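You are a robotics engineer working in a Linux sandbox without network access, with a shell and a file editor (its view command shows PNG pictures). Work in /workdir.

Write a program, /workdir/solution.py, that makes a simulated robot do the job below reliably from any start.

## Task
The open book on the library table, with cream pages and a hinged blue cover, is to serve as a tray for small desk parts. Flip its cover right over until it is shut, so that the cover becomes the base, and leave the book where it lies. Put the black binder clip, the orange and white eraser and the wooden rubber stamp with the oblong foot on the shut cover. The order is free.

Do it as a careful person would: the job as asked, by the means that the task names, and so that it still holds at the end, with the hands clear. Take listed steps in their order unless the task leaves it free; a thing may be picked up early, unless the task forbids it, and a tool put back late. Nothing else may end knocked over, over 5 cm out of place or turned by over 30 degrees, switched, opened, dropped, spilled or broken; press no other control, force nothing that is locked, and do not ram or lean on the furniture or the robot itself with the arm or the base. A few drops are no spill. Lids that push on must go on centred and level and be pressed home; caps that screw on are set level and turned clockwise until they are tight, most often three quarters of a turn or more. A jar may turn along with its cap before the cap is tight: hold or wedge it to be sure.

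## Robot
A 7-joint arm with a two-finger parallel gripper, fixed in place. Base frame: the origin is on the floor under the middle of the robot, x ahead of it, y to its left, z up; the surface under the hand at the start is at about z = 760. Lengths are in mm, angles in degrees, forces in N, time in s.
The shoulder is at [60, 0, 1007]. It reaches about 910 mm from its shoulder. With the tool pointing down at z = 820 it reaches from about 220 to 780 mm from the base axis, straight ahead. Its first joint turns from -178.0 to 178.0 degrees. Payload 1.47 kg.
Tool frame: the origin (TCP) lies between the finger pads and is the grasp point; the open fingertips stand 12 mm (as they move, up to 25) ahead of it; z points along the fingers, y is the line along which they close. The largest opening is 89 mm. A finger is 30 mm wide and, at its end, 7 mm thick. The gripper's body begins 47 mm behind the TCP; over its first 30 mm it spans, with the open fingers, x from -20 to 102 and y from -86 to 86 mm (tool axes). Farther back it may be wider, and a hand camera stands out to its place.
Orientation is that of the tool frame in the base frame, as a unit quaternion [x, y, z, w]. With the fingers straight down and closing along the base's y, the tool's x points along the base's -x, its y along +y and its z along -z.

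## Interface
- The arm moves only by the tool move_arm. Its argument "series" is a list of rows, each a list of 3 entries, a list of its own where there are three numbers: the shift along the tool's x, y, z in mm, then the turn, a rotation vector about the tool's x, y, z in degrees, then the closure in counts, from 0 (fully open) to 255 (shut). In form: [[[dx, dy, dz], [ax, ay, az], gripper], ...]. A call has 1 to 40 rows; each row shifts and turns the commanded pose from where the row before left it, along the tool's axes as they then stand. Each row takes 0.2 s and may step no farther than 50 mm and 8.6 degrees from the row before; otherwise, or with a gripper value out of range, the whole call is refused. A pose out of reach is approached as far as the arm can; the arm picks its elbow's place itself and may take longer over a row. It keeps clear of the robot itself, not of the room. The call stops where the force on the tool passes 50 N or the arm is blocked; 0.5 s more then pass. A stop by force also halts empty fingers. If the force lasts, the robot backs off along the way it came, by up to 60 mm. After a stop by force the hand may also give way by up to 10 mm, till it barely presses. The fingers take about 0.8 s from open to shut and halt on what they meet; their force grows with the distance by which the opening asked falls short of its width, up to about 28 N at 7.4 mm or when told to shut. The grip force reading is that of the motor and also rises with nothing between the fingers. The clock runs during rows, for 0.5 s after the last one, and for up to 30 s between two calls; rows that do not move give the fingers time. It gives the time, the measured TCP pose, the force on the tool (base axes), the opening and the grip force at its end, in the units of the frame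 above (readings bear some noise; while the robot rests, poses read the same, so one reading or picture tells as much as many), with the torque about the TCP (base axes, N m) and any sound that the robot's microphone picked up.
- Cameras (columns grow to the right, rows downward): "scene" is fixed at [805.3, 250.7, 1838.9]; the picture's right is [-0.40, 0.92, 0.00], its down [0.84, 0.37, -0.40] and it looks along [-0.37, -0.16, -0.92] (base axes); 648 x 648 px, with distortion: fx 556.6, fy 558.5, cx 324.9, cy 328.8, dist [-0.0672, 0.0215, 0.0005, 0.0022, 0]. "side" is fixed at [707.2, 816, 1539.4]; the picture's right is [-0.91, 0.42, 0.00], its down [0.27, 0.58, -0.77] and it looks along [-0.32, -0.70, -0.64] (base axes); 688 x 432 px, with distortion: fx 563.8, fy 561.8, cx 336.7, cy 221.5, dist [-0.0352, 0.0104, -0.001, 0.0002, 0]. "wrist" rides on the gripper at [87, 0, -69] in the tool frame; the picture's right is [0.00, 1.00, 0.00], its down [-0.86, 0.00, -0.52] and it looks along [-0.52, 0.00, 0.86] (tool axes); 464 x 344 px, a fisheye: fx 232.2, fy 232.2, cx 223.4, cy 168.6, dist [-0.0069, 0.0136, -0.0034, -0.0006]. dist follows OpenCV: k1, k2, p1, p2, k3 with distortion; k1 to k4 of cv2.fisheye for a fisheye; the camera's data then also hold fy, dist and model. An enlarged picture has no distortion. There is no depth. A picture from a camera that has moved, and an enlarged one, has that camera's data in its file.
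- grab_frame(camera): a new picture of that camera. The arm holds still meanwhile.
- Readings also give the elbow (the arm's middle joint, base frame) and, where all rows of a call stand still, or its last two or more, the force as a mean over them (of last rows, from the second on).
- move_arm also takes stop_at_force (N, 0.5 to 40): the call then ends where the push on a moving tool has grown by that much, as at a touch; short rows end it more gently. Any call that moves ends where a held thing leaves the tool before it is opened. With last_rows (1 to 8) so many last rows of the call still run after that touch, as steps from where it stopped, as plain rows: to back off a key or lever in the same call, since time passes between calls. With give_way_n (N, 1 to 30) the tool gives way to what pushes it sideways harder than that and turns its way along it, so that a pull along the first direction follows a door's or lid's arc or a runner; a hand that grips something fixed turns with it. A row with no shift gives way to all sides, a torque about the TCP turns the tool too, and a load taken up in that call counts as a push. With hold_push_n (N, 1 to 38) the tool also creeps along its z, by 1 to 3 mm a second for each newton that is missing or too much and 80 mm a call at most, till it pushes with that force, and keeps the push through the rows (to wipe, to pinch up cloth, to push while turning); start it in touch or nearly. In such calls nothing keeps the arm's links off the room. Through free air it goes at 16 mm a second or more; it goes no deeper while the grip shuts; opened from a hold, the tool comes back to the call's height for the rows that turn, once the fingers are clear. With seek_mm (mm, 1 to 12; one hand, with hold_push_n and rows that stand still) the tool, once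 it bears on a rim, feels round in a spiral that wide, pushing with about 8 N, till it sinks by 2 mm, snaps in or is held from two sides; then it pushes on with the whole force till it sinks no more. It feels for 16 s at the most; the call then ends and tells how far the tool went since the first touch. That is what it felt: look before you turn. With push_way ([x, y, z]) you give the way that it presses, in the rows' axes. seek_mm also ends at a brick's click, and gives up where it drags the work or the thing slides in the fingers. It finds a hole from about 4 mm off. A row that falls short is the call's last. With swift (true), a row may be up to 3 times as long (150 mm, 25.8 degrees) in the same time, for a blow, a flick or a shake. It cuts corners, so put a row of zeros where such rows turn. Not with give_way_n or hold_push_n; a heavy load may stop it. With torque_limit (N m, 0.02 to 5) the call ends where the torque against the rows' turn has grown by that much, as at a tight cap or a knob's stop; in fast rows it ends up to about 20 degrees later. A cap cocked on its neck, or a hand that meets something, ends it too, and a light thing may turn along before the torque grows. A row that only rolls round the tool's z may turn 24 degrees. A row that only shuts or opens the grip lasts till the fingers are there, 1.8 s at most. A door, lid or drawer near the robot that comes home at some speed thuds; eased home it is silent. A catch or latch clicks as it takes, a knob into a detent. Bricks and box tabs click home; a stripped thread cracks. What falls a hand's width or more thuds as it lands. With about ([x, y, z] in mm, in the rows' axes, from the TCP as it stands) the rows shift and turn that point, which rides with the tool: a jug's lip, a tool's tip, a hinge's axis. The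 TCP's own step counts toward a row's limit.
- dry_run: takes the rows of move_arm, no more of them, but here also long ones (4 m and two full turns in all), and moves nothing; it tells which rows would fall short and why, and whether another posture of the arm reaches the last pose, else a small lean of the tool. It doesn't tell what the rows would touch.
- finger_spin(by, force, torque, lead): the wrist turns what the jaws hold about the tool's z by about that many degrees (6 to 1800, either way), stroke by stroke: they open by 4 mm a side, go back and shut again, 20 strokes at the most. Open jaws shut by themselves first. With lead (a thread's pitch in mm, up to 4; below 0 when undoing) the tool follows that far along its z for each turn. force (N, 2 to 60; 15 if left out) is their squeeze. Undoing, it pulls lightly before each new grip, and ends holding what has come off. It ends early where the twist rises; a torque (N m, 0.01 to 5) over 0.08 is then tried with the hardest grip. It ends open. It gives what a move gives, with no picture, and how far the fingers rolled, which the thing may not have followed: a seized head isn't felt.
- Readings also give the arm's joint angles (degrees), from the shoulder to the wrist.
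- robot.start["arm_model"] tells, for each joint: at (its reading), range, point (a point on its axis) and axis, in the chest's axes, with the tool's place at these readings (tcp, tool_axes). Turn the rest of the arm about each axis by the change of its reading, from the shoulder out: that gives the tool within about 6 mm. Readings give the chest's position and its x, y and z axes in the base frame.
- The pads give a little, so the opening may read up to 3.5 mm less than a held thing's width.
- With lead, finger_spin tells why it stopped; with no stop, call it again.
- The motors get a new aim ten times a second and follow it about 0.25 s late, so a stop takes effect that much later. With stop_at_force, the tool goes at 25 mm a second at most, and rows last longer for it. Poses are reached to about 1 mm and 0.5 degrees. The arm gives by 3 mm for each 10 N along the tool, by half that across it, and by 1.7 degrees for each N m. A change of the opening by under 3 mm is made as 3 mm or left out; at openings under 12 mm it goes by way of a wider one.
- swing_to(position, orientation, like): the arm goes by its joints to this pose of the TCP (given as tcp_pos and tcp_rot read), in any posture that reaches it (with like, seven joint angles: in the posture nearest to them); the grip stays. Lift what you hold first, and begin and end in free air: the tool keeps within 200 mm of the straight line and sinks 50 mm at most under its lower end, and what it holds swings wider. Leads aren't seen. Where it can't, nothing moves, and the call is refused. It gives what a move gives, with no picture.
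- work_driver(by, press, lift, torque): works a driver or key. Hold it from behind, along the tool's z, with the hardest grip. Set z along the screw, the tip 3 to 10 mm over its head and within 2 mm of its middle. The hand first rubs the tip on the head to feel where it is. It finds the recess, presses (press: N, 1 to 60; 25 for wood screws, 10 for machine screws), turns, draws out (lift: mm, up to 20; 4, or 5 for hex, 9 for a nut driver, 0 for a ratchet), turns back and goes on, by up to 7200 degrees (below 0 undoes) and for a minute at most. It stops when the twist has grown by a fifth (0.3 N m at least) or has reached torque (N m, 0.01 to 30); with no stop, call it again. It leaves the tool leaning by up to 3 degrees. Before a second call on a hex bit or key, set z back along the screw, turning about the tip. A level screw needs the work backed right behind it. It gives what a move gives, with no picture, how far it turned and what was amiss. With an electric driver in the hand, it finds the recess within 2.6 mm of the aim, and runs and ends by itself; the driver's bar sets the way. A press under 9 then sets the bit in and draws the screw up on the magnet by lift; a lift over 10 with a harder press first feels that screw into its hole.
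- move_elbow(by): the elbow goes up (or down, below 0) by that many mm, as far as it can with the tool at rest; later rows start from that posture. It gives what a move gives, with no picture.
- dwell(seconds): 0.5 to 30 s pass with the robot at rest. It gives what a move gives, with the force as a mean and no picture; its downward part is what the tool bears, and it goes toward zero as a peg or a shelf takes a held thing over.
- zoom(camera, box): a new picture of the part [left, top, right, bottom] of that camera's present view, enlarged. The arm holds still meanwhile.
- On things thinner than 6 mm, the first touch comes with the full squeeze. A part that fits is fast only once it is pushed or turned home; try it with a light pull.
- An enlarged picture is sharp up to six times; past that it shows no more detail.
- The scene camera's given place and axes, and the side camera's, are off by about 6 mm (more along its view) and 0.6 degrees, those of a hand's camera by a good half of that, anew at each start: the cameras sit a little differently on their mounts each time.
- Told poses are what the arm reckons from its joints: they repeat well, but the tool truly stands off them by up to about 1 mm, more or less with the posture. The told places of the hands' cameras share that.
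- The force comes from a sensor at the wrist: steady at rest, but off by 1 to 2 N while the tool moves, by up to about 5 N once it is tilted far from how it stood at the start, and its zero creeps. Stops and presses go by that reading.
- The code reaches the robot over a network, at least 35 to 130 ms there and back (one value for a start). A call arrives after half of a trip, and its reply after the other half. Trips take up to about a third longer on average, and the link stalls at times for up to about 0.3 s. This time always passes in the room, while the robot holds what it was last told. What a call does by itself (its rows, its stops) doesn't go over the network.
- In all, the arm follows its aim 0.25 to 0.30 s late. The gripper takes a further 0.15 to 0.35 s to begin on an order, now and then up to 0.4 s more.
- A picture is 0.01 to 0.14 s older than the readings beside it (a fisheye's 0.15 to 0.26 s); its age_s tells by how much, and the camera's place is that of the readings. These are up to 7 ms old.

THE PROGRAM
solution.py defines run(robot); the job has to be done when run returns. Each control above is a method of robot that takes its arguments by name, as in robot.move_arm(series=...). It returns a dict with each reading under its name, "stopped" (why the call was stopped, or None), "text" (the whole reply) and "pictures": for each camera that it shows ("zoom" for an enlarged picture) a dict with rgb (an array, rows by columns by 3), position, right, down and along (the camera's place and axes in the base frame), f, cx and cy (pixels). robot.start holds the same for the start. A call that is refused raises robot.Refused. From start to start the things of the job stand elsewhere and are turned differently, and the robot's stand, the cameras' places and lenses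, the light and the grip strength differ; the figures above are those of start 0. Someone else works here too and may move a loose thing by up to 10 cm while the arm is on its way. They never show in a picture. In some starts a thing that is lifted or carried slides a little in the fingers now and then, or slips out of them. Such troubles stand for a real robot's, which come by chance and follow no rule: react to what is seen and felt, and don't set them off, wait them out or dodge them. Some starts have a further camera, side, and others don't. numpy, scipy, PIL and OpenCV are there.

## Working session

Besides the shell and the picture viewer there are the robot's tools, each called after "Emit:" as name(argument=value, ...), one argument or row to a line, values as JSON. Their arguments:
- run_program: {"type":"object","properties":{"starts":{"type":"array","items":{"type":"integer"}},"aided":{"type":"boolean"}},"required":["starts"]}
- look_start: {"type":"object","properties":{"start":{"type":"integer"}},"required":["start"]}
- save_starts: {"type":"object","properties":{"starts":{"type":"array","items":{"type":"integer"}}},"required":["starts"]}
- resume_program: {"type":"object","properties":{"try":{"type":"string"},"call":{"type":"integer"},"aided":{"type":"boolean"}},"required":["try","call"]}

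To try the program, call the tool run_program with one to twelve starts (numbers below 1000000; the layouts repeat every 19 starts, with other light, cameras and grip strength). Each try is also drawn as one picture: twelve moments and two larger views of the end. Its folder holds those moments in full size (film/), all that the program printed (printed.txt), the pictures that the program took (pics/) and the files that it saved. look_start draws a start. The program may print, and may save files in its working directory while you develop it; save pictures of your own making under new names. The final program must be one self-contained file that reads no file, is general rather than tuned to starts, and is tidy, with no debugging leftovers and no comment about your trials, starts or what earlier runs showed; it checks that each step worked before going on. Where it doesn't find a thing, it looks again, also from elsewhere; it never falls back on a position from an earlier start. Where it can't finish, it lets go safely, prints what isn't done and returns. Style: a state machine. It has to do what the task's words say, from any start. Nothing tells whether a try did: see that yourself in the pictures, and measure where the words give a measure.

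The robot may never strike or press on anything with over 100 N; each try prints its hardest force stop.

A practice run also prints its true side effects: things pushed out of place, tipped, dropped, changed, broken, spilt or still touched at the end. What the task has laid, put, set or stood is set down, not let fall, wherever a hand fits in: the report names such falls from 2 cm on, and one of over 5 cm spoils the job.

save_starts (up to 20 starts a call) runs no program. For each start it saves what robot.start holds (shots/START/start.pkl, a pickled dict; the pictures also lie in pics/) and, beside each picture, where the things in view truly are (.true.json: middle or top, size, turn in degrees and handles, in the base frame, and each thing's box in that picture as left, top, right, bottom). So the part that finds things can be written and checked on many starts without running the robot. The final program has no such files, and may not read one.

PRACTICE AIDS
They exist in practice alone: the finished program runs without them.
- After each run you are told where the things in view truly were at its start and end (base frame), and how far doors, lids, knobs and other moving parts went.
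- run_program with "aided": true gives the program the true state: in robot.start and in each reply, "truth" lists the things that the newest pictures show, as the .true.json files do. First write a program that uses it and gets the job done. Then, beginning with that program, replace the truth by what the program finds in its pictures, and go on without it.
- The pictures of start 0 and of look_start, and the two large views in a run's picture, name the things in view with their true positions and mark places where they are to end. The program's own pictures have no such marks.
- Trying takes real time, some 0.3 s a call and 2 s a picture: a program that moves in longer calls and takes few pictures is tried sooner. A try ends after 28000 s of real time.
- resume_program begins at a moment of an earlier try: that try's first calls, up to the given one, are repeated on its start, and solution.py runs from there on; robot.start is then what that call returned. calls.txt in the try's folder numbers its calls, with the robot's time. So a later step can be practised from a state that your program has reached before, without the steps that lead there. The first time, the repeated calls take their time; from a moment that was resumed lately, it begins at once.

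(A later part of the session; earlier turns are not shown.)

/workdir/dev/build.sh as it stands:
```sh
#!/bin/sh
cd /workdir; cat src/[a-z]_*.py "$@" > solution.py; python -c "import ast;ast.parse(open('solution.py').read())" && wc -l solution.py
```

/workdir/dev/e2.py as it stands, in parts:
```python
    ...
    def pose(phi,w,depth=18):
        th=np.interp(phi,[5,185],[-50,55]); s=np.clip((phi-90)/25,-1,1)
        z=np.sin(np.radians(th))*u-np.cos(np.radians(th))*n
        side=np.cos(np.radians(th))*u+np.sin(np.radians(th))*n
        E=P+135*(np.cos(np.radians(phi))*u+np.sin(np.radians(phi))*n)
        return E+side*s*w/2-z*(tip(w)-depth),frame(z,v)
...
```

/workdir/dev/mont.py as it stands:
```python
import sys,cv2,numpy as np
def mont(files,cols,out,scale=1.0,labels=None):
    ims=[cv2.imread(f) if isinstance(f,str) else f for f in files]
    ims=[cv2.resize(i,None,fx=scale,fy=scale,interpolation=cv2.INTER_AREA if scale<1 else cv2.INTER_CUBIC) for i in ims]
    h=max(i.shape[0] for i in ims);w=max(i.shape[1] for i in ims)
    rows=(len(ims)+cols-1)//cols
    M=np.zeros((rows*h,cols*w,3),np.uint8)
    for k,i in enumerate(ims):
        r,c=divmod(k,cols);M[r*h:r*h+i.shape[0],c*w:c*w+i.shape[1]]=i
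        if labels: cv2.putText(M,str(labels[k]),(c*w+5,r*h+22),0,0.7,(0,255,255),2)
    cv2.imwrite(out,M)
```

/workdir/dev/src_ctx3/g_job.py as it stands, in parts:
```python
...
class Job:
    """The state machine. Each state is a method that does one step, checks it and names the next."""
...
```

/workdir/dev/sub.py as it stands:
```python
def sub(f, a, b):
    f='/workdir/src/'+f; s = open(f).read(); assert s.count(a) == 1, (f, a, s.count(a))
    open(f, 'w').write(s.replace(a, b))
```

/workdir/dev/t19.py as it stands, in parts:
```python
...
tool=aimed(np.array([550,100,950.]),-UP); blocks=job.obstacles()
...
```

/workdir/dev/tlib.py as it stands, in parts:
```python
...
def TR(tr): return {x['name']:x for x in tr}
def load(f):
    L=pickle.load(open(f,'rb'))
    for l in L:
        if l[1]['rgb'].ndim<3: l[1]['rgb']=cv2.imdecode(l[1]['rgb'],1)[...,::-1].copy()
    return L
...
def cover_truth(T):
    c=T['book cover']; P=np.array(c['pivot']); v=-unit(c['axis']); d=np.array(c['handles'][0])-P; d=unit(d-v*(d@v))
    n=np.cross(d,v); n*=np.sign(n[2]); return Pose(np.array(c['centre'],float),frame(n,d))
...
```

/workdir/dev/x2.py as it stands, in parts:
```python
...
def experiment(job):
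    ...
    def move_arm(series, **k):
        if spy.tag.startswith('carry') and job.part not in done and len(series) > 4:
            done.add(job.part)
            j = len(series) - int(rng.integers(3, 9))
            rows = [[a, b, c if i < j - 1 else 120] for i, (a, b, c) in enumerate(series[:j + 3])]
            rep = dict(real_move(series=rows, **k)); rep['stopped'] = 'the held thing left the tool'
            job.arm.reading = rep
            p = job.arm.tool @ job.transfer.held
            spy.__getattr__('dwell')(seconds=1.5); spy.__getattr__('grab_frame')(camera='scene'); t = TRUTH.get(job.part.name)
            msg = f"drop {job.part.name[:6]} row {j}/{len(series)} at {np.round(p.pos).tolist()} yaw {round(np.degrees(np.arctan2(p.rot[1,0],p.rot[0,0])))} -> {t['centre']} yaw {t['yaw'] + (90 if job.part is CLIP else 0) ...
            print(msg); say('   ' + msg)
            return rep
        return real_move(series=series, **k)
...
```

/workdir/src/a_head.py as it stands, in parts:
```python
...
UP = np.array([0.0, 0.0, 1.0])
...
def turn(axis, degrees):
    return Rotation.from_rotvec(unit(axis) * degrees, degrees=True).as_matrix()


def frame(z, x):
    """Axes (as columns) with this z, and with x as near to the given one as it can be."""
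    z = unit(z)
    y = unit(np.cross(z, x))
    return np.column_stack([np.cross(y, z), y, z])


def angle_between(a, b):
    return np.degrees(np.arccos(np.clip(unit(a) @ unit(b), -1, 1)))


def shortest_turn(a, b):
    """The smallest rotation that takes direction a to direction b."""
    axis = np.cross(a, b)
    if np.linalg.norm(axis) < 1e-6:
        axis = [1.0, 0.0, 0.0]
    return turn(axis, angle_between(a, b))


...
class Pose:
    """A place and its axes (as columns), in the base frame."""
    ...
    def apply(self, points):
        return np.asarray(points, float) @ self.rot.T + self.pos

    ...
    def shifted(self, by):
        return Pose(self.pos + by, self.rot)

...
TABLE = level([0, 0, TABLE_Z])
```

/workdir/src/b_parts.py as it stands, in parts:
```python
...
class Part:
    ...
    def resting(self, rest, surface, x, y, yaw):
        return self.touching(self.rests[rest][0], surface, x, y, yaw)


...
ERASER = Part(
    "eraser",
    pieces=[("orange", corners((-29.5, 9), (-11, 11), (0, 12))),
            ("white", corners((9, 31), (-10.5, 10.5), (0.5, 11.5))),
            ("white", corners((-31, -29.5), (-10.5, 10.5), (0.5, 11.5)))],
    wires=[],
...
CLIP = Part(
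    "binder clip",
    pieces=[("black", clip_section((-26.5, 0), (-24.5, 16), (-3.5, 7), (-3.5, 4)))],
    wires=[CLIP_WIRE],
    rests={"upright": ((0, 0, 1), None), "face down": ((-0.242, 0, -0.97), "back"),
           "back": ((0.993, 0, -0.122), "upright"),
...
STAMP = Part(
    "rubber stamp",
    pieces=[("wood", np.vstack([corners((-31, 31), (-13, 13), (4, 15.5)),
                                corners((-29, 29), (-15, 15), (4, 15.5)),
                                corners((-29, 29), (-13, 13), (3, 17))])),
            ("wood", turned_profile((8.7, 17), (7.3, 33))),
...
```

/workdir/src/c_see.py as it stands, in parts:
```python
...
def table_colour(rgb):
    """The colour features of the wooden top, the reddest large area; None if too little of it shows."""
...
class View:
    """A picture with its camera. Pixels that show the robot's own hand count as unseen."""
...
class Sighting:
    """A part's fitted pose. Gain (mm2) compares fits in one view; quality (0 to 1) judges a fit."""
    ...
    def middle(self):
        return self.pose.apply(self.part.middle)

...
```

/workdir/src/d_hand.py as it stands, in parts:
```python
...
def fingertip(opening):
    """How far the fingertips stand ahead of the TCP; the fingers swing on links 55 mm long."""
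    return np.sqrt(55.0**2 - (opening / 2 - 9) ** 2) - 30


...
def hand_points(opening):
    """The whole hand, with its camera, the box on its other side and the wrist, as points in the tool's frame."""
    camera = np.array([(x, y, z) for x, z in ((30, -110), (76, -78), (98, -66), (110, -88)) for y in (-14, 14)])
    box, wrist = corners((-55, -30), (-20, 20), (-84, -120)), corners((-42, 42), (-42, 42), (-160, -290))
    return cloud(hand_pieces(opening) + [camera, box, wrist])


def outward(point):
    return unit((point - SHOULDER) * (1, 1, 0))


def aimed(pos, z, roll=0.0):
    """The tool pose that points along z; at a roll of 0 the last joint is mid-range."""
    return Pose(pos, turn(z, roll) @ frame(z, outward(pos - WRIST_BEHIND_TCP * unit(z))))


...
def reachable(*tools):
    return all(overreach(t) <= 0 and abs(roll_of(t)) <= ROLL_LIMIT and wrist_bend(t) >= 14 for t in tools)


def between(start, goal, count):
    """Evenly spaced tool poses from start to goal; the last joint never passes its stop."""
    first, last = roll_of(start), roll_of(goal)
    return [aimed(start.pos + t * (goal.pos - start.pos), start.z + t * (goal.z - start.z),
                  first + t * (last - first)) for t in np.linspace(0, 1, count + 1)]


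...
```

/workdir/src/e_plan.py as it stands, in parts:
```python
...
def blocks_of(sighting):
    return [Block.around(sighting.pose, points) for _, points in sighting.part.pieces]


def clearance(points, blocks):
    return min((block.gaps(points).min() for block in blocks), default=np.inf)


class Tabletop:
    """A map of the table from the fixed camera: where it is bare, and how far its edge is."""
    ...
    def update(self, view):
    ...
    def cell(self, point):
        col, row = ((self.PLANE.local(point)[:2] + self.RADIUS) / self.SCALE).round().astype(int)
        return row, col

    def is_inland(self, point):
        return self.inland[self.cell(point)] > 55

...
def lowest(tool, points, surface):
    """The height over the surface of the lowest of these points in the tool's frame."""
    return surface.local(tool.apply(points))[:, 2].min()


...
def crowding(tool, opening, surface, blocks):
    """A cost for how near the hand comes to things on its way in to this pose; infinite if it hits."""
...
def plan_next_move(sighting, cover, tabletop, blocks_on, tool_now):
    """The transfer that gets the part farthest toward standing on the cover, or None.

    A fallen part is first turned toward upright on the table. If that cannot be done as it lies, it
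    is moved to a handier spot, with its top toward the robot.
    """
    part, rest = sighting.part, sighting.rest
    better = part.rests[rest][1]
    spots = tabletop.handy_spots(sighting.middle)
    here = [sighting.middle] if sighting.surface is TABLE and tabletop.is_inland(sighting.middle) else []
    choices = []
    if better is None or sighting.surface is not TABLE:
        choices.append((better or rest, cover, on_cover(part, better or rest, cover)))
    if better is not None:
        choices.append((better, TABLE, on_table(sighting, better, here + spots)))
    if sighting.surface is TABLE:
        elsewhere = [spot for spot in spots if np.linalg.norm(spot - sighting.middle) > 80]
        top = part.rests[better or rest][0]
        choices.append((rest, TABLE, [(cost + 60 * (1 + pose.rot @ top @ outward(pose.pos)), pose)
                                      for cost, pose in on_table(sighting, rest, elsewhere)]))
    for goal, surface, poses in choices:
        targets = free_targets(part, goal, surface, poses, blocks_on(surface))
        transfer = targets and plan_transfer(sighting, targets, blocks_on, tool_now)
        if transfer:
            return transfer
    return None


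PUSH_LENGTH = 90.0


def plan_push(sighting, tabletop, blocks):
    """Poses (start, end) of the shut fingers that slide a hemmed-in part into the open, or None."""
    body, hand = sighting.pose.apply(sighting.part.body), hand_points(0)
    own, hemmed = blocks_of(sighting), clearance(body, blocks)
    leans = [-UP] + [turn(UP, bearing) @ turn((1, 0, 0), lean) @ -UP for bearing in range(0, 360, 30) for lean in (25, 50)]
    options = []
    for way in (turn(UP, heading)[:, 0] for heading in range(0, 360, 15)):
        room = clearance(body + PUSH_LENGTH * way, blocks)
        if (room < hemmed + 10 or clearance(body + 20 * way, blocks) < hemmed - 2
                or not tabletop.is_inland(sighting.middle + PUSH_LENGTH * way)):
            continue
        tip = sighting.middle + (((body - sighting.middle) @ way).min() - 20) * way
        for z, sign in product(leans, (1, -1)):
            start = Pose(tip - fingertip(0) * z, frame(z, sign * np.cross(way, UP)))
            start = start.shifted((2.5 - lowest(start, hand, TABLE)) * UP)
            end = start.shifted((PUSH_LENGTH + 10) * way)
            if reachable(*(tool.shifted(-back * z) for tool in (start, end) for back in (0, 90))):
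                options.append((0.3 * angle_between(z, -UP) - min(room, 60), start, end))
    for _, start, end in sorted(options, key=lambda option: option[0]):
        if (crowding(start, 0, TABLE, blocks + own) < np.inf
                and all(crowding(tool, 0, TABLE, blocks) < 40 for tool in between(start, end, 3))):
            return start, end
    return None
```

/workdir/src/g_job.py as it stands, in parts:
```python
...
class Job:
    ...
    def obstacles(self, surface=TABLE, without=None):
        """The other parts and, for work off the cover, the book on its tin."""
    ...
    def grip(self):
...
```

```bash
cd /workdir/dev; cp ../src/e_plan.py /tmp/e_plan_keep.py; python - <<'E'
s=open('/workdir/src/e_plan.py').read()
a=s.index('PUSH_LENGTH = 90.0')
s=s[:a]+'''def plan_push(sighting, tabletop, blocks):
    """Poses (start, end) of the shut fingers that slide a hemmed-in part toward the open, or None."""
    body, hand = sighting.pose.apply(sighting.part.body), hand_points(0)
    leans = [-UP] + [turn(UP, bearing) @ turn((1, 0, 0), lean) @ -UP
                     for bearing, lean in product(range(0, 360, 30), (25, 45, 62))]
    hemmed, options = clearance(body, blocks), []
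    for heading, length in product(range(0, 360, 15), (45, 90)):
        way = turn(UP, heading)[:, 0]
        room = clearance(body + length * way, blocks)
        if (room < hemmed + 8 or clearance(body + 20 * way, blocks) < hemmed - 2
                or not tabletop.is_inland(sighting.middle + length * way)):
            continue
        tip = sighting.middle + (((body - sighting.middle) @ way).min() - 22) * way
        for z, x in product(leans, (way, -way, np.cross(way, UP), np.cross(UP, way))):
            start = Pose(tip - fingertip(0) * z, frame(z, x))
            start = start.shifted((2.5 - lowest(start, hand, TABLE)) * UP)
            options.append((0.3 * angle_between(z, -UP) - min(room, 60), start, start.shifted((length + 10) * way)))
    for _, start, end in sorted(options, key=lambda option: option[0]):
        if (reachable(*(tool.shifted(-back * tool.z) for tool in (start, end) for back in (90, 0)))
                and crowding(start, 0, TABLE, blocks + blocks_of(sighting)) < np.inf
                and all(crowding(tool, 0, TABLE, blocks) < 45 for tool in between(start, end, 3))):
            return start, end
    return None
'''
open('/workdir/src/e_plan.py','w').write(s)
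E
python t19.py 0 60 30
```

```text
binder clip back [527. 332. 785.] 5 44
eraser upright [549. 354. 766.] 22 153
binder clip upright [529. 340. 768.] 0 -166
rubber stamp label down [536. 351. 776.] 9 -161
binder clip back [516. 334. 785.] 6 -154
binder clip back [530. 312. 785.] 3 -50
eraser upright [531. 358. 766.] 4 62
binder clip upright [523. 354. 768.] 10 -61
eraser upright [553. 364. 766.] 25 -6
rubber stamp short side [539. 359. 783.] 9 123
rubber stamp label down [543. 345. 776.] 8 139
binder clip upright [526. 310. 768.] 5 114
[(('bind', 'NONE'), 6), (('bind', 'grip'), 10), (('bind', 'push'), 4), (('eras', 'NONE'), 3), (('eras', 'grip'), 14), (('eras', 'push'), 3), (('rubb', 'NONE'), 3), (('rubb', 'grip'), 13), (('rubb', 'push'), 4)]
worst [[2, 4, 4, 4, 5], [0, 2, 2, 3, 4], [9, 15, 15, 18, 20]] over [-2 -1  0  6] time [0.8 2.1 2.6]
```

```bash
cd /workdir; dev/build.sh dev/hook.py dev/x2.py
```

```text
1718 solution.py
```

Emit:
run_program(
  starts=[61,62,64,65,66],
  aided=true,
)

```text
start 61: the program ran to its end; ended at 640 s after 381 calls; force stops 0; side effects: none; picture: runs/023_start61/film.png
truly, at the start (base frame, mm): book cover middle [354.0, 410.0, 883.0], turned to 185.0 degrees (shut 0.0, open 185.0); binder clip middle [660.0, 148.0, 768.0], turned -168.0 degrees; eraser middle [671.0, -49.0, 766.0], turned -98.0 degrees; rubber stamp middle [816.0, -1.0, 799.0], turned 6.0 degrees
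truly, at the end (base frame, mm): book cover middle [451.0, 314.0, 882.0], turned to -0.0 degrees (shut 0.0, open 185.0); binder clip middle [421.0, 282.0, 900.0], turned 15.0 degrees; eraser middle [492.0, 355.0, 878.0], turned -46.0 degrees; rubber stamp middle [611.0, 121.0, 776.0], turned 102.0 degrees; book middle [446.0, 315.0, 869.0], turned -46.0 degrees; lid middle [408.0, 302.0, 847.0], turned -45.0 degrees; biscuit tin middle [408.0, 302.0, 802.0], turned -45.0 degrees
truly, parts that move: book cover turns from 0 (shut) to 185 (open) degrees: 185 at the start, -0 to 185 on the way, -0 at the end; kitchen scale tare button slides from 0 (shut) to 2 (open) mm: -0 at the start, -0 to -0 on the way, -0 at the end; kettle switch turns from 0 (shut) to 14 (open) degrees: 0 at the start, 0 to 0 on the way, 0 at the end
drop eraser row 27/33 at [539.0, 330.0, 886.0] yaw 146 -> [645.0, 230.0, 766.0] yaw 11.0 tilt 0
CARRY: the part slipped out of the fingers
drop binder row 23/31 at [462.0, 282.0, 906.0] yaw 158 -> [496.0, 208.0, 768.0] yaw 223.0 tilt 0
CARRY: the part slipped out of the fingers
GRIP: the binder clip was not between the fingers
GRIP: the arm fell short of its goal
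GRIP: the binder clip was not between the fingers
drop rubber row 11/19 at [614.0, 281.0, 873.0] yaw -31 -> [708.0, 320.0, 776.0] yaw -24.0 tilt 89
CARRY: the part slipped out of the fingers
Not done: the rubber stamp is not upright on the cover
pr fb ca sh in fp ai ai gr ca re in fp ai ai gr ca se in fp ai ai gr ca re in fp ai pu fp ai ai gr re in fp ai pu fp ai ai gr fp ai ai gr ca se in fp ai ai gr ca re in fp ai ai gr ca se fp ai ai gr ca se fp ai ai gr ca se fp ai ai gr ca se fp ai ai gr ca se fp ai ai gr ca se fp ai ai gr ca se fp ai ai gr ca se fp ai ai gr ca se fp ai ai gr ca se fp ai ai gr ca se fp in

start 62: the program ran to its end; ended at 507 s after 323 calls; force stops 0; side effects: none; picture: runs/023_start62/film.png
truly, at the start (base frame, mm): book cover middle [354.0, 410.0, 883.0], turned to 185.0 degrees (shut 0.0, open 185.0); binder clip middle [568.0, -36.0, 768.0], turned -38.0 degrees; eraser middle [662.0, 46.0, 766.0], turned 142.0 degrees; rubber stamp middle [870.0, -92.0, 799.0], turned 1.0 degrees
truly, at the end (base frame, mm): book cover middle [451.0, 314.0, 882.0], turned to -0.0 degrees (shut 0.0, open 185.0); binder clip middle [416.0, 276.0, 901.0], turned -135.0 degrees; eraser middle [491.0, 358.0, 878.0], turned 134.0 degrees; rubber stamp middle [609.0, 110.0, 776.0], turned 101.0 degrees; book middle [447.0, 315.0, 869.0], turned -46.0 degrees; lid middle [408.0, 302.0, 847.0], turned -45.0 degrees; biscuit tin middle [408.0, 302.0, 802.0], turned -45.0 degrees
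truly, parts that move: book cover turns from 0 (shut) to 185 (open) degrees: 185 at the start, -0 to 185 on the way, -0 at the end; left table drawer slides from 0 (shut) to 281 (open) mm: 0 at the start, 0 to 0 on the way, 0 at the end; kitchen scale tare button slides from 0 (shut) to 2 (open) mm: -0 at the start, -0 to -0 on the way, -0 at the end; kettle switch turns from 0 (shut) to 14 (open) degrees: 0 at the start, 0 to 0 on the way, 0 at the end; desk lamp switch slides from 0 (shut) to 2 (open) mm: -0 at the start, -0 to -0 on the way, -0 at the end
drop eraser row 7/15 at [591.0, 252.0, 874.0] yaw 137 -> [605.0, 231.0, 766.0] yaw 154.0 tilt 0
CARRY: the part slipped out of the fingers
drop binder row 26/29 at [418.0, 280.0, 915.0] yaw -46 -> [476.0, 268.0, 890.0] yaw -42.0 tilt 12
CARRY: the part slipped out of the fingers
drop rubber row 17/23 at [554.0, 298.0, 900.0] yaw -38 -> [638.0, 405.0, 776.0] yaw 27.0 tilt 89
CARRY: the part slipped out of the fingers
Not done: the rubber stamp is not upright on the cover
pr fb ca sh in fp ai ai gr ca re in fp ai ai gr ca se in fp ai ai gr ca re in fp ai ai gr ca se in fp ai ai gr ca re in fp ai ai gr ca se fp ai ai gr ca se fp ai ai gr ca se fp ai ai gr ca se fp ai ai gr ca se fp ai ai gr ca se fp ai ai gr ca se fp ai ai gr ca se fp ai ai gr ca se fp ai ai gr ca se fp ai ai gr ca se fp in

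start 64: the program ran to its end; ended at 805 s after 501 calls; force stops 0; side effects: binder clip was let fall 2 cm into its place; picture: runs/023_start64/film.png
truly, at the start (base frame, mm): book cover middle [354.0, 410.0, 883.0], turned to 185.0 degrees (shut 0.0, open 185.0); binder clip middle [508.0, 40.0, 768.0], turned -174.0 degrees; eraser middle [806.0, 7.0, 766.0], turned 87.0 degrees; rubber stamp middle [706.0, -139.0, 799.0], turned -103.0 degrees; book middle [446.0, 316.0, 870.0], turned -45.0 degrees; lid middle [408.0, 302.0, 848.0], turned -45.0 degrees
truly, at the end (base frame, mm): book cover middle [451.0, 314.0, 882.0], turned to -0.0 degrees (shut 0.0, open 185.0); binder clip middle [456.0, 256.0, 895.0], turned 70.0 degrees; eraser middle [492.0, 356.0, 878.0], turned 134.0 degrees; rubber stamp middle [590.0, 190.0, 782.0], turned 20.0 degrees; book middle [446.0, 315.0, 869.0], turned -46.0 degrees; lid middle [408.0, 302.0, 847.0], turned -45.0 degrees; biscuit tin middle [408.0, 302.0, 802.0], turned -45.0 degrees
truly, parts that move: book cover turns from 0 (shut) to 185 (open) degrees: 185 at the start, -0 to 185 on the way, -0 at the end; kitchen scale tare button slides from 0 (shut) to 2 (open) mm: -0 at the start, -0 to -0 on the way, -0 at the end; kettle switch turns from 0 (shut) to 14 (open) degrees: 0 at the start, 0 to 0 on the way, 0 at the end; kettle lid turns from 0 (shut) to 82 (open) degrees: -0 at the start, -0 to -0 on the way, -0 at the end
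GRIP: the eraser was not between the fingers
drop eraser row 25/31 at [529.0, 332.0, 891.0] yaw -33 -> [715.0, 245.0, 772.0] yaw -30.0 tilt 89
CARRY: the part slipped out of the fingers
drop binder row 27/31 at [426.0, 275.0, 916.0] yaw 139 -> [456.0, 256.0, 895.0] yaw 160.0 tilt 12
CARRY: the part slipped out of the fingers
drop rubber row 17/23 at [525.0, 293.0, 909.0] yaw 128 -> [716.0, 222.0, 784.0] yaw 169.0 tilt 106
CARRY: the part slipped out of the fingers
Not done: the binder clip is not upright on the cover; the rubber stamp is not upright on the cover
pr fb ca sh in fp ai ai gr fp ai ai gr ca re in fp ai ai gr ca se fp ai ai gr ca se fp ai ai gr ca se fp ai ai gr ca se in fp ai ai gr ca re in fp ai fp ai fp ai ai ai fp ai fp ai fp ai fp ai fp ai fp ai fp ai fp ai fp in fp ai ai gr ca re in fp ai ai gr ca se fp ai ai gr ca se fp ai ai gr ca se fp ai ai gr ca se fp ai ai gr ca se fp ai ai gr ca se fp ai ai gr ca se fp ai ai gr ca se fp ai ai gr ca se fp ai ai gr ca se fp ai ai gr ca se fp in

start 65: the program ran to its end; ended at 529 s after 367 calls; force stops 0; side effects: stamp was dropped, not set down; binder clip was dropped, not set down; picture: runs/023_start65/film.png
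truly, at the start (base frame, mm): book cover middle [319.0, 446.0, 883.0], turned to 185.0 degrees (shut 0.0, open 185.0); binder clip middle [705.0, -6.0, 768.0], turned -41.0 degrees; eraser middle [582.0, 270.0, 766.0], turned -112.0 degrees; rubber stamp middle [586.0, -81.0, 799.0], turned 128.0 degrees
truly, at the end (base frame, mm): book cover middle [416.0, 350.0, 882.0], turned to -0.0 degrees (shut 0.0, open 185.0); binder clip middle [379.0, 312.0, 902.0], turned -135.0 degrees; eraser middle [502.0, 321.0, 766.0], turned 170.0 degrees; rubber stamp middle [423.0, 357.0, 921.0], turned -44.0 degrees; book middle [411.0, 351.0, 869.0], turned -46.0 degrees; lid middle [373.0, 337.0, 847.0], turned -45.0 degrees; biscuit tin middle [373.0, 337.0, 802.0], turned -45.0 degrees
truly, parts that move: book cover turns from 0 (shut) to 185 (open) degrees: 185 at the start, -0 to 185 on the way, -0 at the end; kitchen scale tare button slides from 0 (shut) to 2 (open) mm: -0 at the start, -0 to -0 on the way, -0 at the end; kettle switch turns from 0 (shut) to 14 (open) degrees: 0 at the start, 0 to 0 on the way, 0 at the end; desk lamp switch slides from 0 (shut) to 2 (open) mm: -0 at the start, -0 to -0 on the way, -0 at the end
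drop eraser row 17/25 at [493.0, 372.0, 888.0] yaw 158 -> [514.0, 363.0, 869.0] yaw 166.0 tilt 12
CARRY: the part slipped out of the fingers
drop binder row 15/20 at [452.0, 302.0, 911.0] yaw -36 -> [561.0, 253.0, 768.0] yaw -20.0 tilt 0
CARRY: the part slipped out of the fingers
PUSH_FREE: no way to take the binder clip where it lies
drop rubber row 17/20 at [420.0, 351.0, 908.0] yaw 135 -> [570.0, 389.0, 776.0] yaw 150.0 tilt 89
CARRY: the part slipped out of the fingers
Not done: the eraser is not upright on the cover
pr fb ca sh in fp ai ai gr ca re in fp ai fp ai fp ai fp ai fp ai fp ai fp ai fp ai fp ai fp ai fp ai fp in fp ai ai gr ca re in fp ai ai pu re in fp ai ai gr ca se in fp ai ai gr ca re in fp ai ai gr ca se fp ai ai gr ca se fp ai ai gr ca se in

start 66: the program ran to its end; ended at 480 s after 295 calls; force stops 0; side effects: eraser was dropped, not set down; eraser was let fall 23 cm into its place; picture: runs/023_start66/film.png
truly, at the start (base frame, mm): book cover middle [354.0, 410.0, 883.0], turned to 185.0 degrees (shut 0.0, open 185.0); binder clip middle [678.0, -41.0, 768.0], turned -158.0 degrees; eraser middle [562.0, 183.0, 766.0], turned 14.0 degrees; rubber stamp middle [603.0, 96.0, 799.0], turned -54.0 degrees
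truly, at the end (base frame, mm): book cover middle [451.0, 314.0, 882.0], turned to -0.0 degrees (shut 0.0, open 185.0); binder clip middle [396.0, 296.0, 904.0], turned -135.0 degrees; eraser middle [453.0, 309.0, 889.0], turned -95.0 degrees; rubber stamp middle [618.0, 39.0, 776.0], turned -80.0 degrees; book middle [446.0, 315.0, 869.0], turned -46.0 degrees; lid middle [408.0, 302.0, 847.0], turned -45.0 degrees; biscuit tin middle [408.0, 302.0, 802.0], turned -45.0 degrees
truly, parts that move: book cover turns from 0 (shut) to 185 (open) degrees: 185 at the start, -0 to 185 on the way, -0 at the end; kitchen scale tare button slides from 0 (shut) to 2 (open) mm: -0 at the start, -0 to -0 on the way, -0 at the end; desk lamp switch slides from 0 (shut) to 2 (open) mm: -0 at the start, -0 to -0 on the way, -0 at the end
GRIP: the eraser was not between the fingers
drop eraser row 4/12 at [620.0, 288.0, 874.0] yaw -12 -> [620.0, 287.0, 879.0] yaw -11.0 tilt 6
CARRY: the part slipped out of the fingers
drop binder row 15/19 at [441.0, 294.0, 918.0] yaw -47 -> [680.0, 412.0, 768.0] yaw 67.0 tilt 0
CARRY: the part slipped out of the fingers
GRIP: the rubber stamp was not between the fingers
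drop rubber row 5/13 at [598.0, 257.0, 865.0] yaw 134 -> [518.0, 207.0, 776.0] yaw -98.0 tilt 89
CARRY: the part slipped out of the fingers
Not done: the rubber stamp is not upright on the cover
pr fb ca sh in fp ai ai gr fp ai ai gr ca re in fp ai ai gr ca re in fp ai ai gr ca se in fp ai ai gr fp ai ai gr ca re in fp ai ai gr ca se fp ai ai gr ca se fp ai ai gr ca se fp ai ai gr ca se fp ai ai gr ca se fp ai ai gr ca se fp ai ai gr ca se fp ai ai gr ca se fp ai ai gr ca se fp ai ai gr ca se fp in
```

```bash
cd /workdir; sed -i 's/c if i < j - 1 else 120/c if i < j - 1 else int(max(0, 255 * (1 - (job.transfer.width + 22) \/ 89)))/' dev/x2.py; for s in 62 66; do echo == $s; awk '/drop rubber/{f=1} f' runs/023_start$s/lines.txt | grep -E "fit rubber.*q0\.[5-9]|plan w" | sed -E "s/\[\('.*\)\] //" | cut -c1-130 | sed -n '2,3p;6,7p;10,11p;14,15p'; done; cd dev; cat > t20.py <<'E'
from tlib import *
L=load('/workdir/runs/022_start64/log.pkl')
sc=[l for l in L if l[0]=='scene'][:4]; tt=Tabletop()
for l in sc: tt.update(View(l[1],table_colour(l[1]['rgb'])))
T=TR([l for l in L if l[0]=='inspect zoom'][0][2]); cover=cover_truth(T)
job=Job.__new__(Job); job.seen={}; job.cover=cover; job.shut=True; job.tin=(np.array([408,302,847.]),97.)
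tool=aimed(np.array([550,100,950.]),-UP)
def plan(s): return plan_next_move(s,cover,tt,lambda su: job.obstacles(su,without=s.part),tool)
if __name__=='__main__':
  for rest in ('label up','short side'):
    for yaw in range(0,360,45):
        s=Sighting(STAMP,rest,TABLE,STAMP.resting(rest,TABLE,610,115,yaw),0,0); t0=time.time(); t=plan(s)
        b=lambda p: round(angle_between((p.z*(1,1,0)),outward(p.pos)))
        print(rest,yaw,'knob from out',b(s.pose), t and (t.width,round(angle_between(t.grip.z,-UP)),t.target.rest,t.target.middle.round(),b(t.target.pose)),round(time.time()-t0,1))
E
python t20.py
```

```text
== 62
   fit rubber stamp label up q0.79 [639.6, 403.4, 775.7] ('err', [1.6, -1.6, -0.3], 'tilt', 89)
   plan w 31 59 tilt 15 roll 94 16 over -9 -> label up [630.0, 290.0, 15.7]
   fit rubber stamp label up q0.77 [631.6, 289.1, 775.7] ('err', [2.6, 0.1, -0.3], 'tilt', 89)
   plan w 31 59 tilt 10 roll 18 -7 over -49 -> label up [590.0, 220.0, 15.7]
   fit rubber stamp label up q0.75 [590.5, 219.0, 775.7] ('err', [2.5, -0.0, -0.3], 'tilt', 89)
   plan w 31 59 tilt 5 roll -8 1 over -137 -> label up [610.0, 110.0, 15.7]
   fit rubber stamp label up q0.76 [610.7, 109.6, 775.7] ('err', [1.7, -0.4, -0.3], 'tilt', 89)
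   plan w 31 59 tilt 0 roll 1 -8 over -172 -> label up [620.0, 20.0, 15.7]
== 66
   fit rubber stamp label down q0.84 [519.6, 206.8, 775.7] ('err', [1.6, -0.2, -0.3], 'tilt', 89)
   plan w 62 89.0 tilt 0 roll 30 3 over -182 -> label down [600.0, 130.0, 15.7]
   fit rubber stamp label down q0.88 [600.2, 130.1, 775.7] ('err', [1.2, 0.1, -0.3], 'tilt', 89)
   plan w 31 59 tilt 0 roll 3 -6 over -178 -> label down [620.0, 40.0, 15.7]
   fit rubber stamp label down q0.88 [619.7, 39.2, 775.7] ('err', [0.7, 0.2, -0.3], 'tilt', 89)
   plan w 31 59 tilt 0 roll -7 4 over -171 -> label down [600.0, 130.0, 15.7]
   fit rubber stamp label down q0.88 [601.0, 129.9, 775.7] ('err', [1.0, -0.1, -0.3], 'tilt', 89)
   plan w 31 59 tilt 0 roll 3 -6 over -177 -> label down [620.0, 40.0, 15.7]<string>:30: RuntimeWarning: invalid value encountered in divide
Traceback (most recent call last):
  File "/workdir/dev/t20.py", line 14, in <module>
    print(rest,yaw,'knob from out',b(s.pose), t and (t.width,round(angle_between(t.grip.z,-UP)),t.target.rest,t.target.middle.round(),b(t.target.pose)),round(time.time()-t0,1))
                                                                                                                                      ~^^^^^^^^^^^^^^^
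  File "/workdir/dev/t20.py", line 13, in <lambda>
    b=lambda p: round(angle_between((p.z*(1,1,0)),outward(p.pos)))
                ~~~~~^^^^^^^^^^^^^^^^^^^^^^^^^^^^^^^^^^^^^^^^^^^^^
ValueError: cannot convert float NaN to integer
```

```bash
cd /workdir/dev; sed -i 's/(p.z\*(1,1,0)),/p.z,/' t20.py; python t20.py
```

```text
label up 0 knob from out 106 (31, 30, 'upright', array([610., 115., 799.]), 90) 0.6
label up 45 knob from out 60 (31, 25, 'upright', array([610., 115., 799.]), 90) 0.3
label up 90 knob from out 13 (31, 15, 'upright', array([610., 115., 801.]), 88) 0.1
label up 135 knob from out 36 (31, 20, 'upright', array([610., 115., 800.]), 89) 0.1
label up 180 knob from out 82 (31, 25, 'upright', array([610., 115., 799.]), 90) 0.5
label up 225 knob from out 126 (31, 30, 'upright', array([610., 115., 799.]), 90) 0.3
label up 270 knob from out 169 (31, 0, 'label up', array([590., 200., 776.]), 171) 0.1
label up 315 knob from out 149 (31, 20, 'upright', array([610., 115., 801.]), 93) 0.1
short side 0 knob from out 159 (31, 0, 'short side', array([590., 200., 783.]), 163) 0.2
short side 45 knob from out 145 (31, 0, 'short side', array([590., 200., 783.]), 163) 0.2
short side 90 knob from out 105 (31, 50, 'upright', array([610., 115., 799.]), 90) 1.0
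short side 135 knob from out 62 (31, 30, 'upright', array([610., 115., 804.]), 90) 0.3
short side 180 knob from out 21 (31, 0, 'short side', array([590., 200., 783.]), 140) 0.2
short side 225 knob from out 39 (31, 0, 'short side', array([590., 200., 783.]), 140) 0.3
short side 270 knob from out 82 (31, 40, 'upright', array([610., 115., 802.]), 88) 0.8
short side 315 knob from out 124 (31, 35, 'upright', array([610., 115., 804.]), 94) 0.3
```

```bash
cd /workdir/dev; python - <<'E'
from sub import sub
sub('e_plan.py','(cost + 60 * (1 + pose.rot @ top @ outward(pose.pos)), pose)','(cost + 100 * abs(pose.rot @ top @ outward(pose.pos)), pose)')
sub('e_plan.py','is moved to a handier spot, with its top toward the robot.','is moved to a handier spot, with its top to one side of the arm.')
E
cat > t21.py <<'E'
from t20 import *
rng=np.random.default_rng(int(sys.argv[1])); res=Counter(); blocks=job.obstacles()
for n in range(int(sys.argv[2])):
    part=(STAMP,STAMP,CLIP,ERASER)[n%4]; rest=rng.choice([r for r in part.rests if r!='upright'])
    while True:
        p=np.array([rng.uniform(450,850),rng.uniform(-200,450),760]); pose=part.resting(rest,TABLE,p[0],p[1],rng.uniform(0,360))
        if tt.room[tt.cell(p)]>25 and np.linalg.norm(p[:2])<870 and clearance(pose.apply(part.body),blocks)>35: break
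    s=Sighting(part,rest,TABLE,pose,0,0); chain=[rest]
    for k in range(7):
        t=plan(s)
        if not t: chain.append('NONE'); break
        if t.target.surface is not TABLE: break
        g=t.target; up=g.pose.rot[2]; r=shortest_turn(g.pose.rot@np.array(part.rests[g.rest][0],float),UP)@g.pose.rot
        s=Sighting(part,g.rest,TABLE,part.resting(g.rest,TABLE,*g.middle[:2],0),0,0)
        m=r@s.pose.rot.T; s.pose=part.resting(g.rest,TABLE,*g.middle[:2],np.degrees(np.arctan2(m[1,0],m[0,0]))); chain.append(g.rest)
    res[part.name[:4],len(chain) if chain[-1]=='upright' else 'FAIL']+=1
    if chain[-1]!='upright' or len(chain)>4: print(part.name,p.round(),round(np.degrees(np.arctan2(pose.rot[1,0],pose.rot[0,0]))),chain)
print(sorted(res.items(),key=str))
E
python t21.py 0 100
```

```text
rubber stamp [ 835. -153.  760.] 180 [np.str_('label up'), 'NONE']
rubber stamp [577. 262. 760.] 166 [np.str_('label up'), 'NONE']
[(('bind', 2), 6), (('bind', 3), 16), (('bind', 4), 3), (('eras', 2), 20), (('eras', 3), 4), (('eras', 4), 1), (('rubb', 'FAIL'), 2), (('rubb', 2), 28), (('rubb', 3), 18), (('rubb', 4), 2)]
```

```bash
cd /workdir; awk '/drop eraser/{f=1} f' runs/023_start65/lines.txt | grep -E "fit eraser|plan w|>> (find|aim)" | sed -E "s/\[\('.*\)\] //" | cut -c1-130 | sed -n '1,16p'; echo;  awk '/drop binder/{f=1} f' runs/023_start64/lines.txt | grep -E "fit binder|plan w|>> (find|aim)" | sed -E "s/\[\('.*\)\] //" | cut -c1-130 | sed -n '1,16p'
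```

```text
   fit eraser upright q0.91 [516.8, 361.8, 867.6] ('err', [2.8, -1.2, -1.4], 'tilt', 12)
>> find_part eraser call 49 pic 23
   fit eraser upright q0.58 [529.6, 361.2, 766.0] ('err', [15.6, -1.8, -103.0], 'tilt', 12)
   fit eraser sleeve end q0.01 [614.4, 216.0, 791.0] ('err', [100.4, -147.0, -78.0], 'tilt', 12)
   fit eraser upright q0.48 [477.3, 425.4, 766.0] ('err', [-36.7, 62.4, -103.0], 'tilt', 12)
   fit eraser upright q0.67 [586.6, 310.4, 766.0] ('err', [72.6, -52.6, -103.0], 'tilt', 12)
>> aim eraser call 60 pic 31
   fit eraser upright q0.00 [570.2, 286.3, 766.0] ('err', [56.2, -76.7, -103.0], 'tilt', 12)
   plan w 22 50 tilt 0 roll 37 89 over -100 -> upright [-0.0, -56.0, 6.0]
>> find_part eraser call 64 pic 33
   fit eraser upright q0.53 [483.6, 397.0, 766.0] ('err', [-30.4, 34.0, -103.0], 'tilt', 12)
   fit eraser upright q0.00 [503.9, 66.5, 766.0] ('err', [-10.1, -296.5, -103.0], 'tilt', 12)
   fit eraser upright q0.48 [477.3, 425.0, 766.0] ('err', [-36.7, 62.0, -103.0], 'tilt', 12)
   fit eraser upright q0.67 [587.9, 307.6, 766.0] ('err', [73.9, -55.4, -103.0], 'tilt', 12)
>> aim eraser call 76 pic 41
   fit eraser left side q0.00 [587.0, 277.9, 771.0] ('err', [73.0, -85.1, -98.0], 'tilt', 12)

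   fit binder clip upright q0.89 [456.9, 256.5, 894.6] ('err', [0.9, 0.5, -0.4], 'tilt', 12)
   fit binder clip upright q0.89 [455.3, 257.1, 891.5] ('err', [-0.7, 1.1, -3.5], 'tilt', 12)
   fit binder clip upright q0.85 [456.4, 256.2, 895.7] ('err', [0.4, 0.2, 0.7], 'tilt', 12)
   fit binder clip upright q0.89 [455.7, 254.7, 892.8] ('err', [-0.3, -1.3, -2.2], 'tilt', 12)
>> find_part binder clip call 158 pic 66
   fit binder clip upright q0.65 [456.9, 256.2, 892.5] ('err', [0.9, 0.2, -2.5], 'tilt', 12)
>> aim binder clip call 161 pic 68
   fit binder clip left side q0.50 [468.2, 231.3, 899.0] ('err', [12.2, -24.7, 4.0], 'tilt', 12)
   fit binder clip left side q0.48 [548.9, 288.9, 880.5] ('err', [92.9, 32.9, -14.5], 'tilt', 12)
   plan w 32 60 tilt 12 roll 49 79 over -153 -> upright [-0.0, 56.0, 8.0]
>> find_part binder clip call 166 pic 71
   fit binder clip upright q0.65 [456.9, 256.1, 892.5] ('err', [0.9, 0.1, -2.5], 'tilt', 12)
>> aim binder clip call 170 pic 73
   fit binder clip left side q0.50 [467.9, 230.9, 899.1] ('err', [11.9, -25.1, 4.1], 'tilt', 12)
   fit binder clip upright q0.16 [441.6, 183.7, 897.8] ('err', [-14.4, -72.3, 2.8], 'tilt', 12)
   plan w 32 60 tilt 12 roll 49 79 over -153 -> upright [-0.0, 56.0, 8.0]
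```

```bash
cd /workdir && ls && wc -l src/*.py && cat dev/build.sh && cat src/a_head.py src/b_parts.py
```

```text
dev
pics
runs
shots
solution.py
src
start0
  124 src/a_head.py
   97 src/b_parts.py
  440 src/c_see.py
   89 src/d_hand.py
  334 src/e_plan.py
  148 src/f_robot.py
  397 src/g_job.py
 1629 total
#!/bin/sh
cd /workdir; cat src/[a-z]_*.py "$@" > solution.py; python -c "import ast;ast.parse(open('solution.py').read())" && wc -l solution.py
"""Shut the cover of the open book, then set the eraser, the binder clip and the rubber stamp on it.

The cover is caged by its fore-edge between the fingers and carried over its hinge. The parts are
found by fitting their shapes to the colours in the pictures, gripped under the hand's camera and
lowered onto the cover until they touch. Job, at the end of this file, is the state machine.
Lengths are in mm, angles in degrees, forces in N.
"""
from collections import Counter
from dataclasses import dataclass, replace
from enum import Enum, auto
from functools import cached_property, lru_cache
from itertools import combinations, cycle, product

import cv2
import numpy as np
from scipy.optimize import least_squares
from scipy.spatial.transform import Rotation

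UP = np.array([0.0, 0.0, 1.0])
TABLE_Z = 760.0
SHOULDER = np.array([60.0, 0.0, 1007.0])
CAMERA_IN_TOOL = np.array([87.0, 0.0, -69.0])
WIDE_OPEN = 89.0
HALF_W, HALF_L = 67.5, 100.0        # half the width and half the length of the cover


# ---------------------------------------------------------------- geometry

def unit(v):
    return np.asarray(v, float) / np.linalg.norm(v)


def turn(axis, degrees):
    return Rotation.from_rotvec(unit(axis) * degrees, degrees=True).as_matrix()


def frame(z, x):
    """Axes (as columns) with this z, and with x as near to the given one as it can be."""
    z = unit(z)
    y = unit(np.cross(z, x))
    return np.column_stack([np.cross(y, z), y, z])


def angle_between(a, b):
    return np.degrees(np.arccos(np.clip(unit(a) @ unit(b), -1, 1)))


def shortest_turn(a, b):
    """The smallest rotation that takes direction a to direction b."""
    axis = np.cross(a, b)
    if np.linalg.norm(axis) < 1e-6:
        axis = [1.0, 0.0, 0.0]
    return turn(axis, angle_between(a, b))


def ramp(x, zero, one):
    return np.clip((x - zero) / (one - zero), 0, 1)


def corners(xs, ys, zs):
    return np.array(list(product(xs, ys, zs)), float)


def turned_profile(*radius_height):
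    """Points on a body of revolution about z."""
    angles = np.radians(np.arange(0, 360, 20))
    return np.array([(r * np.cos(a), r * np.sin(a), z) for r, z in radius_height for a in angles])


def cloud(pieces, spacing=14.0):
    """Points all over convex pieces: their corners, and one more for each cell that they fill."""
    filling = np.array([a + t * (b - a) for piece in pieces for a, b in combinations(piece, 2)
                        for t in (0.25, 0.5, 0.75)])
    _, first = np.unique(np.floor(filling / spacing), axis=0, return_index=True)
    return np.vstack(pieces + [filling[first]])


@dataclass
class Pose:
    """A place and its axes (as columns), in the base frame."""
    pos: np.ndarray
    rot: np.ndarray

    @property
    def z(self):
        return self.rot[:, 2]

    def apply(self, points):
        return np.asarray(points, float) @ self.rot.T + self.pos

    def local(self, points):
        return (np.asarray(points, float) - self.pos) @ self.rot

    def shifted(self, by):
        return Pose(self.pos + by, self.rot)

    def nudged(self, change):
        """Moved in its own axes by change[:3] and turned by change[3:] (hundredths of a radian)."""
        return self @ Pose(change[:3], Rotation.from_rotvec(change[3:] / 100).as_matrix())

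    def degrees_from(self, other):
        return np.degrees(np.arccos(np.clip((np.sum(self.rot * other.rot) - 1) / 2, -1, 1)))

    def close_to(self, other, mm, degrees):
        return np.linalg.norm(self.pos - other.pos) < mm and self.degrees_from(other) < degrees

    def inverse(self):
        return Pose(-self.pos @ self.rot, self.rot.T)

    def __matmul__(self, other):
        return Pose(self.apply(other.pos), self.rot @ other.rot)


def level(point):
    return Pose(np.asarray(point, float), np.eye(3))


def half_turn(point, axis):
    return level(point) @ Pose(np.zeros(3), turn(axis, 180)) @ level(point).inverse()


TABLE = level([0, 0, TABLE_Z])


# ---------------------------------------------------------------- the parts

@dataclass
class Grip:
    """Where the pads meet a part (in the part's frame), the line they close along, and its width."""
    point: tuple
    axis: tuple
    width: float
    cost: float = 0.0


@dataclass(eq=False)
class Part:
    """A part in its own frame: it stands the right way up on z = 0, with its long side along x."""
    name: str
    pieces: list        # (colour, corner points) of each convex piece
    wires: list         # points along each thin wire
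    rests: dict         # name -> (the part's direction that points up, the next rest toward "upright")
    grips: list
    slot: float         # its place along the cover, from the middle toward the lower end
    settles: float      # the tilt from which it falls into its next rest by itself
    fussiness: float    # how much it counts against a fit that its colour runs on past its outline
    symmetry: Pose      # the half turn that leaves its shape the same, if there is one

    @cached_property
    def distinct_rests(self):
        """Its rests, but for those that only mirror another."""
        return [rest for rest in self.rests if rest not in ("face down", "right side")]

    @cached_property
    def points(self):
        return np.vstack([p for _, p in self.pieces] + self.wires)

    @cached_property
    def body(self):
        return cloud([p for _, p in self.pieces] + self.wires)

    @cached_property
    def middle(self):
        return (self.points.min(0) + self.points.max(0)) / 2

    def touching(self, up, surface, x, y, yaw):
        """Its pose on the surface, over (x, y) of it, with this direction of the part pointing up."""
        rot = turn(UP, yaw) @ shortest_turn(up, UP)
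        middle = rot @ self.middle
        height = -(self.points @ rot[2]).min()
        return surface @ Pose(np.array([x - middle[0], y - middle[1], height]), rot)

    def resting(self, rest, surface, x, y, yaw):
        return self.touching(self.rests[rest][0], surface, x, y, yaw)


def clip_section(*x_height):
    return np.array([(x, y, z) for x, z in x_height for y in (-16, 16)], float)


CLIP_WIRE = np.array([(-3, 12, 6), (1, 5.5, 6), (22, 6.5, 2), (26, 3, 1),
                      (26, -3, 1), (22, -6.5, 2), (1, -5.5, 6), (-3, -12, 6)], float)
ERASER = Part(
    "eraser",
    pieces=[("orange", corners((-29.5, 9), (-11, 11), (0, 12))),
            ("white", corners((9, 31), (-10.5, 10.5), (0.5, 11.5))),
            ("white", corners((-31, -29.5), (-10.5, 10.5), (0.5, 11.5)))],
    wires=[],
    rests={"upright": ((0, 0, 1), None), "face down": ((0, 0, -1), "left side"),
           "left side": ((0, 1, 0), "upright"), "right side": ((0, -1, 0), "upright"),
           "sleeve end": ((1, 0, 0), "upright"), "bare end": ((-1, 0, 0), "upright")},
    grips=[Grip((0, 0, 6), (0, 1, 0), 22), Grip((0, 0, 6), (1, 0, 0), 62, cost=14)],
    slot=56.0, settles=36.0, fussiness=1.0, symmetry=half_turn((0, 0, 6), (1, 0, 0)))
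CLIP = Part(
    "binder clip",
    pieces=[("black", clip_section((-26.5, 0), (-24.5, 16), (-3.5, 7), (-3.5, 4)))],
    wires=[CLIP_WIRE],
    rests={"upright": ((0, 0, 1), None), "face down": ((-0.242, 0, -0.97), "back"),
           "back": ((0.993, 0, -0.122), "upright"),
           "left side": ((0, 1, 0), "back"), "right side": ((0, -1, 0), "back")},
    grips=[Grip((-15, 0, 7), (0, 1, 0), 32), Grip((-18, 0, 7), (0.122, 0, 0.993), 16, cost=20)],
    slot=-56.0, settles=40.0, fussiness=1.0, symmetry=half_turn((-25.5, 0, 8), (0.993, 0, -0.122)))
STAMP = Part(
    "rubber stamp",
    pieces=[("wood", np.vstack([corners((-31, 31), (-13, 13), (4, 15.5)),
                                corners((-29, 29), (-15, 15), (4, 15.5)),
                                corners((-29, 29), (-13, 13), (3, 17))])),
            ("wood", turned_profile((8.7, 17), (7.3, 33))),
            ("wood", turned_profile((7.3, 33), (13, 50), (15.7, 58), (15.5, 65), (13, 70.5), (0, 78))),
            ("red", corners((-29, 29), (-13, 13), (0, 3))),
            ("white", corners((-26, 26), [15], (5, 15)))],
    wires=[],
    rests={"upright": ((0, 0, 1), None),
           "label up": ((0, 1, 0.02), "upright"), "label down": ((0, -1, 0.02), "upright"),
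           "short side": ((0.954, 0, -0.3), "upright")},
    grips=[*(Grip((0, 0, 61), tuple(turn(UP, a)[:, 1]), 31, cost=abs(a) / 15) for a in range(-75, 91, 15)),
           Grip((16, 0, 10), (0, 1, 0), 30, cost=50), Grip((0, 0, 10), (1, 0, 0), 62, cost=50)],
    slot=0.0, settles=12.0, fussiness=4.0, symmetry=None)
PARTS = (ERASER, CLIP, STAMP)
```

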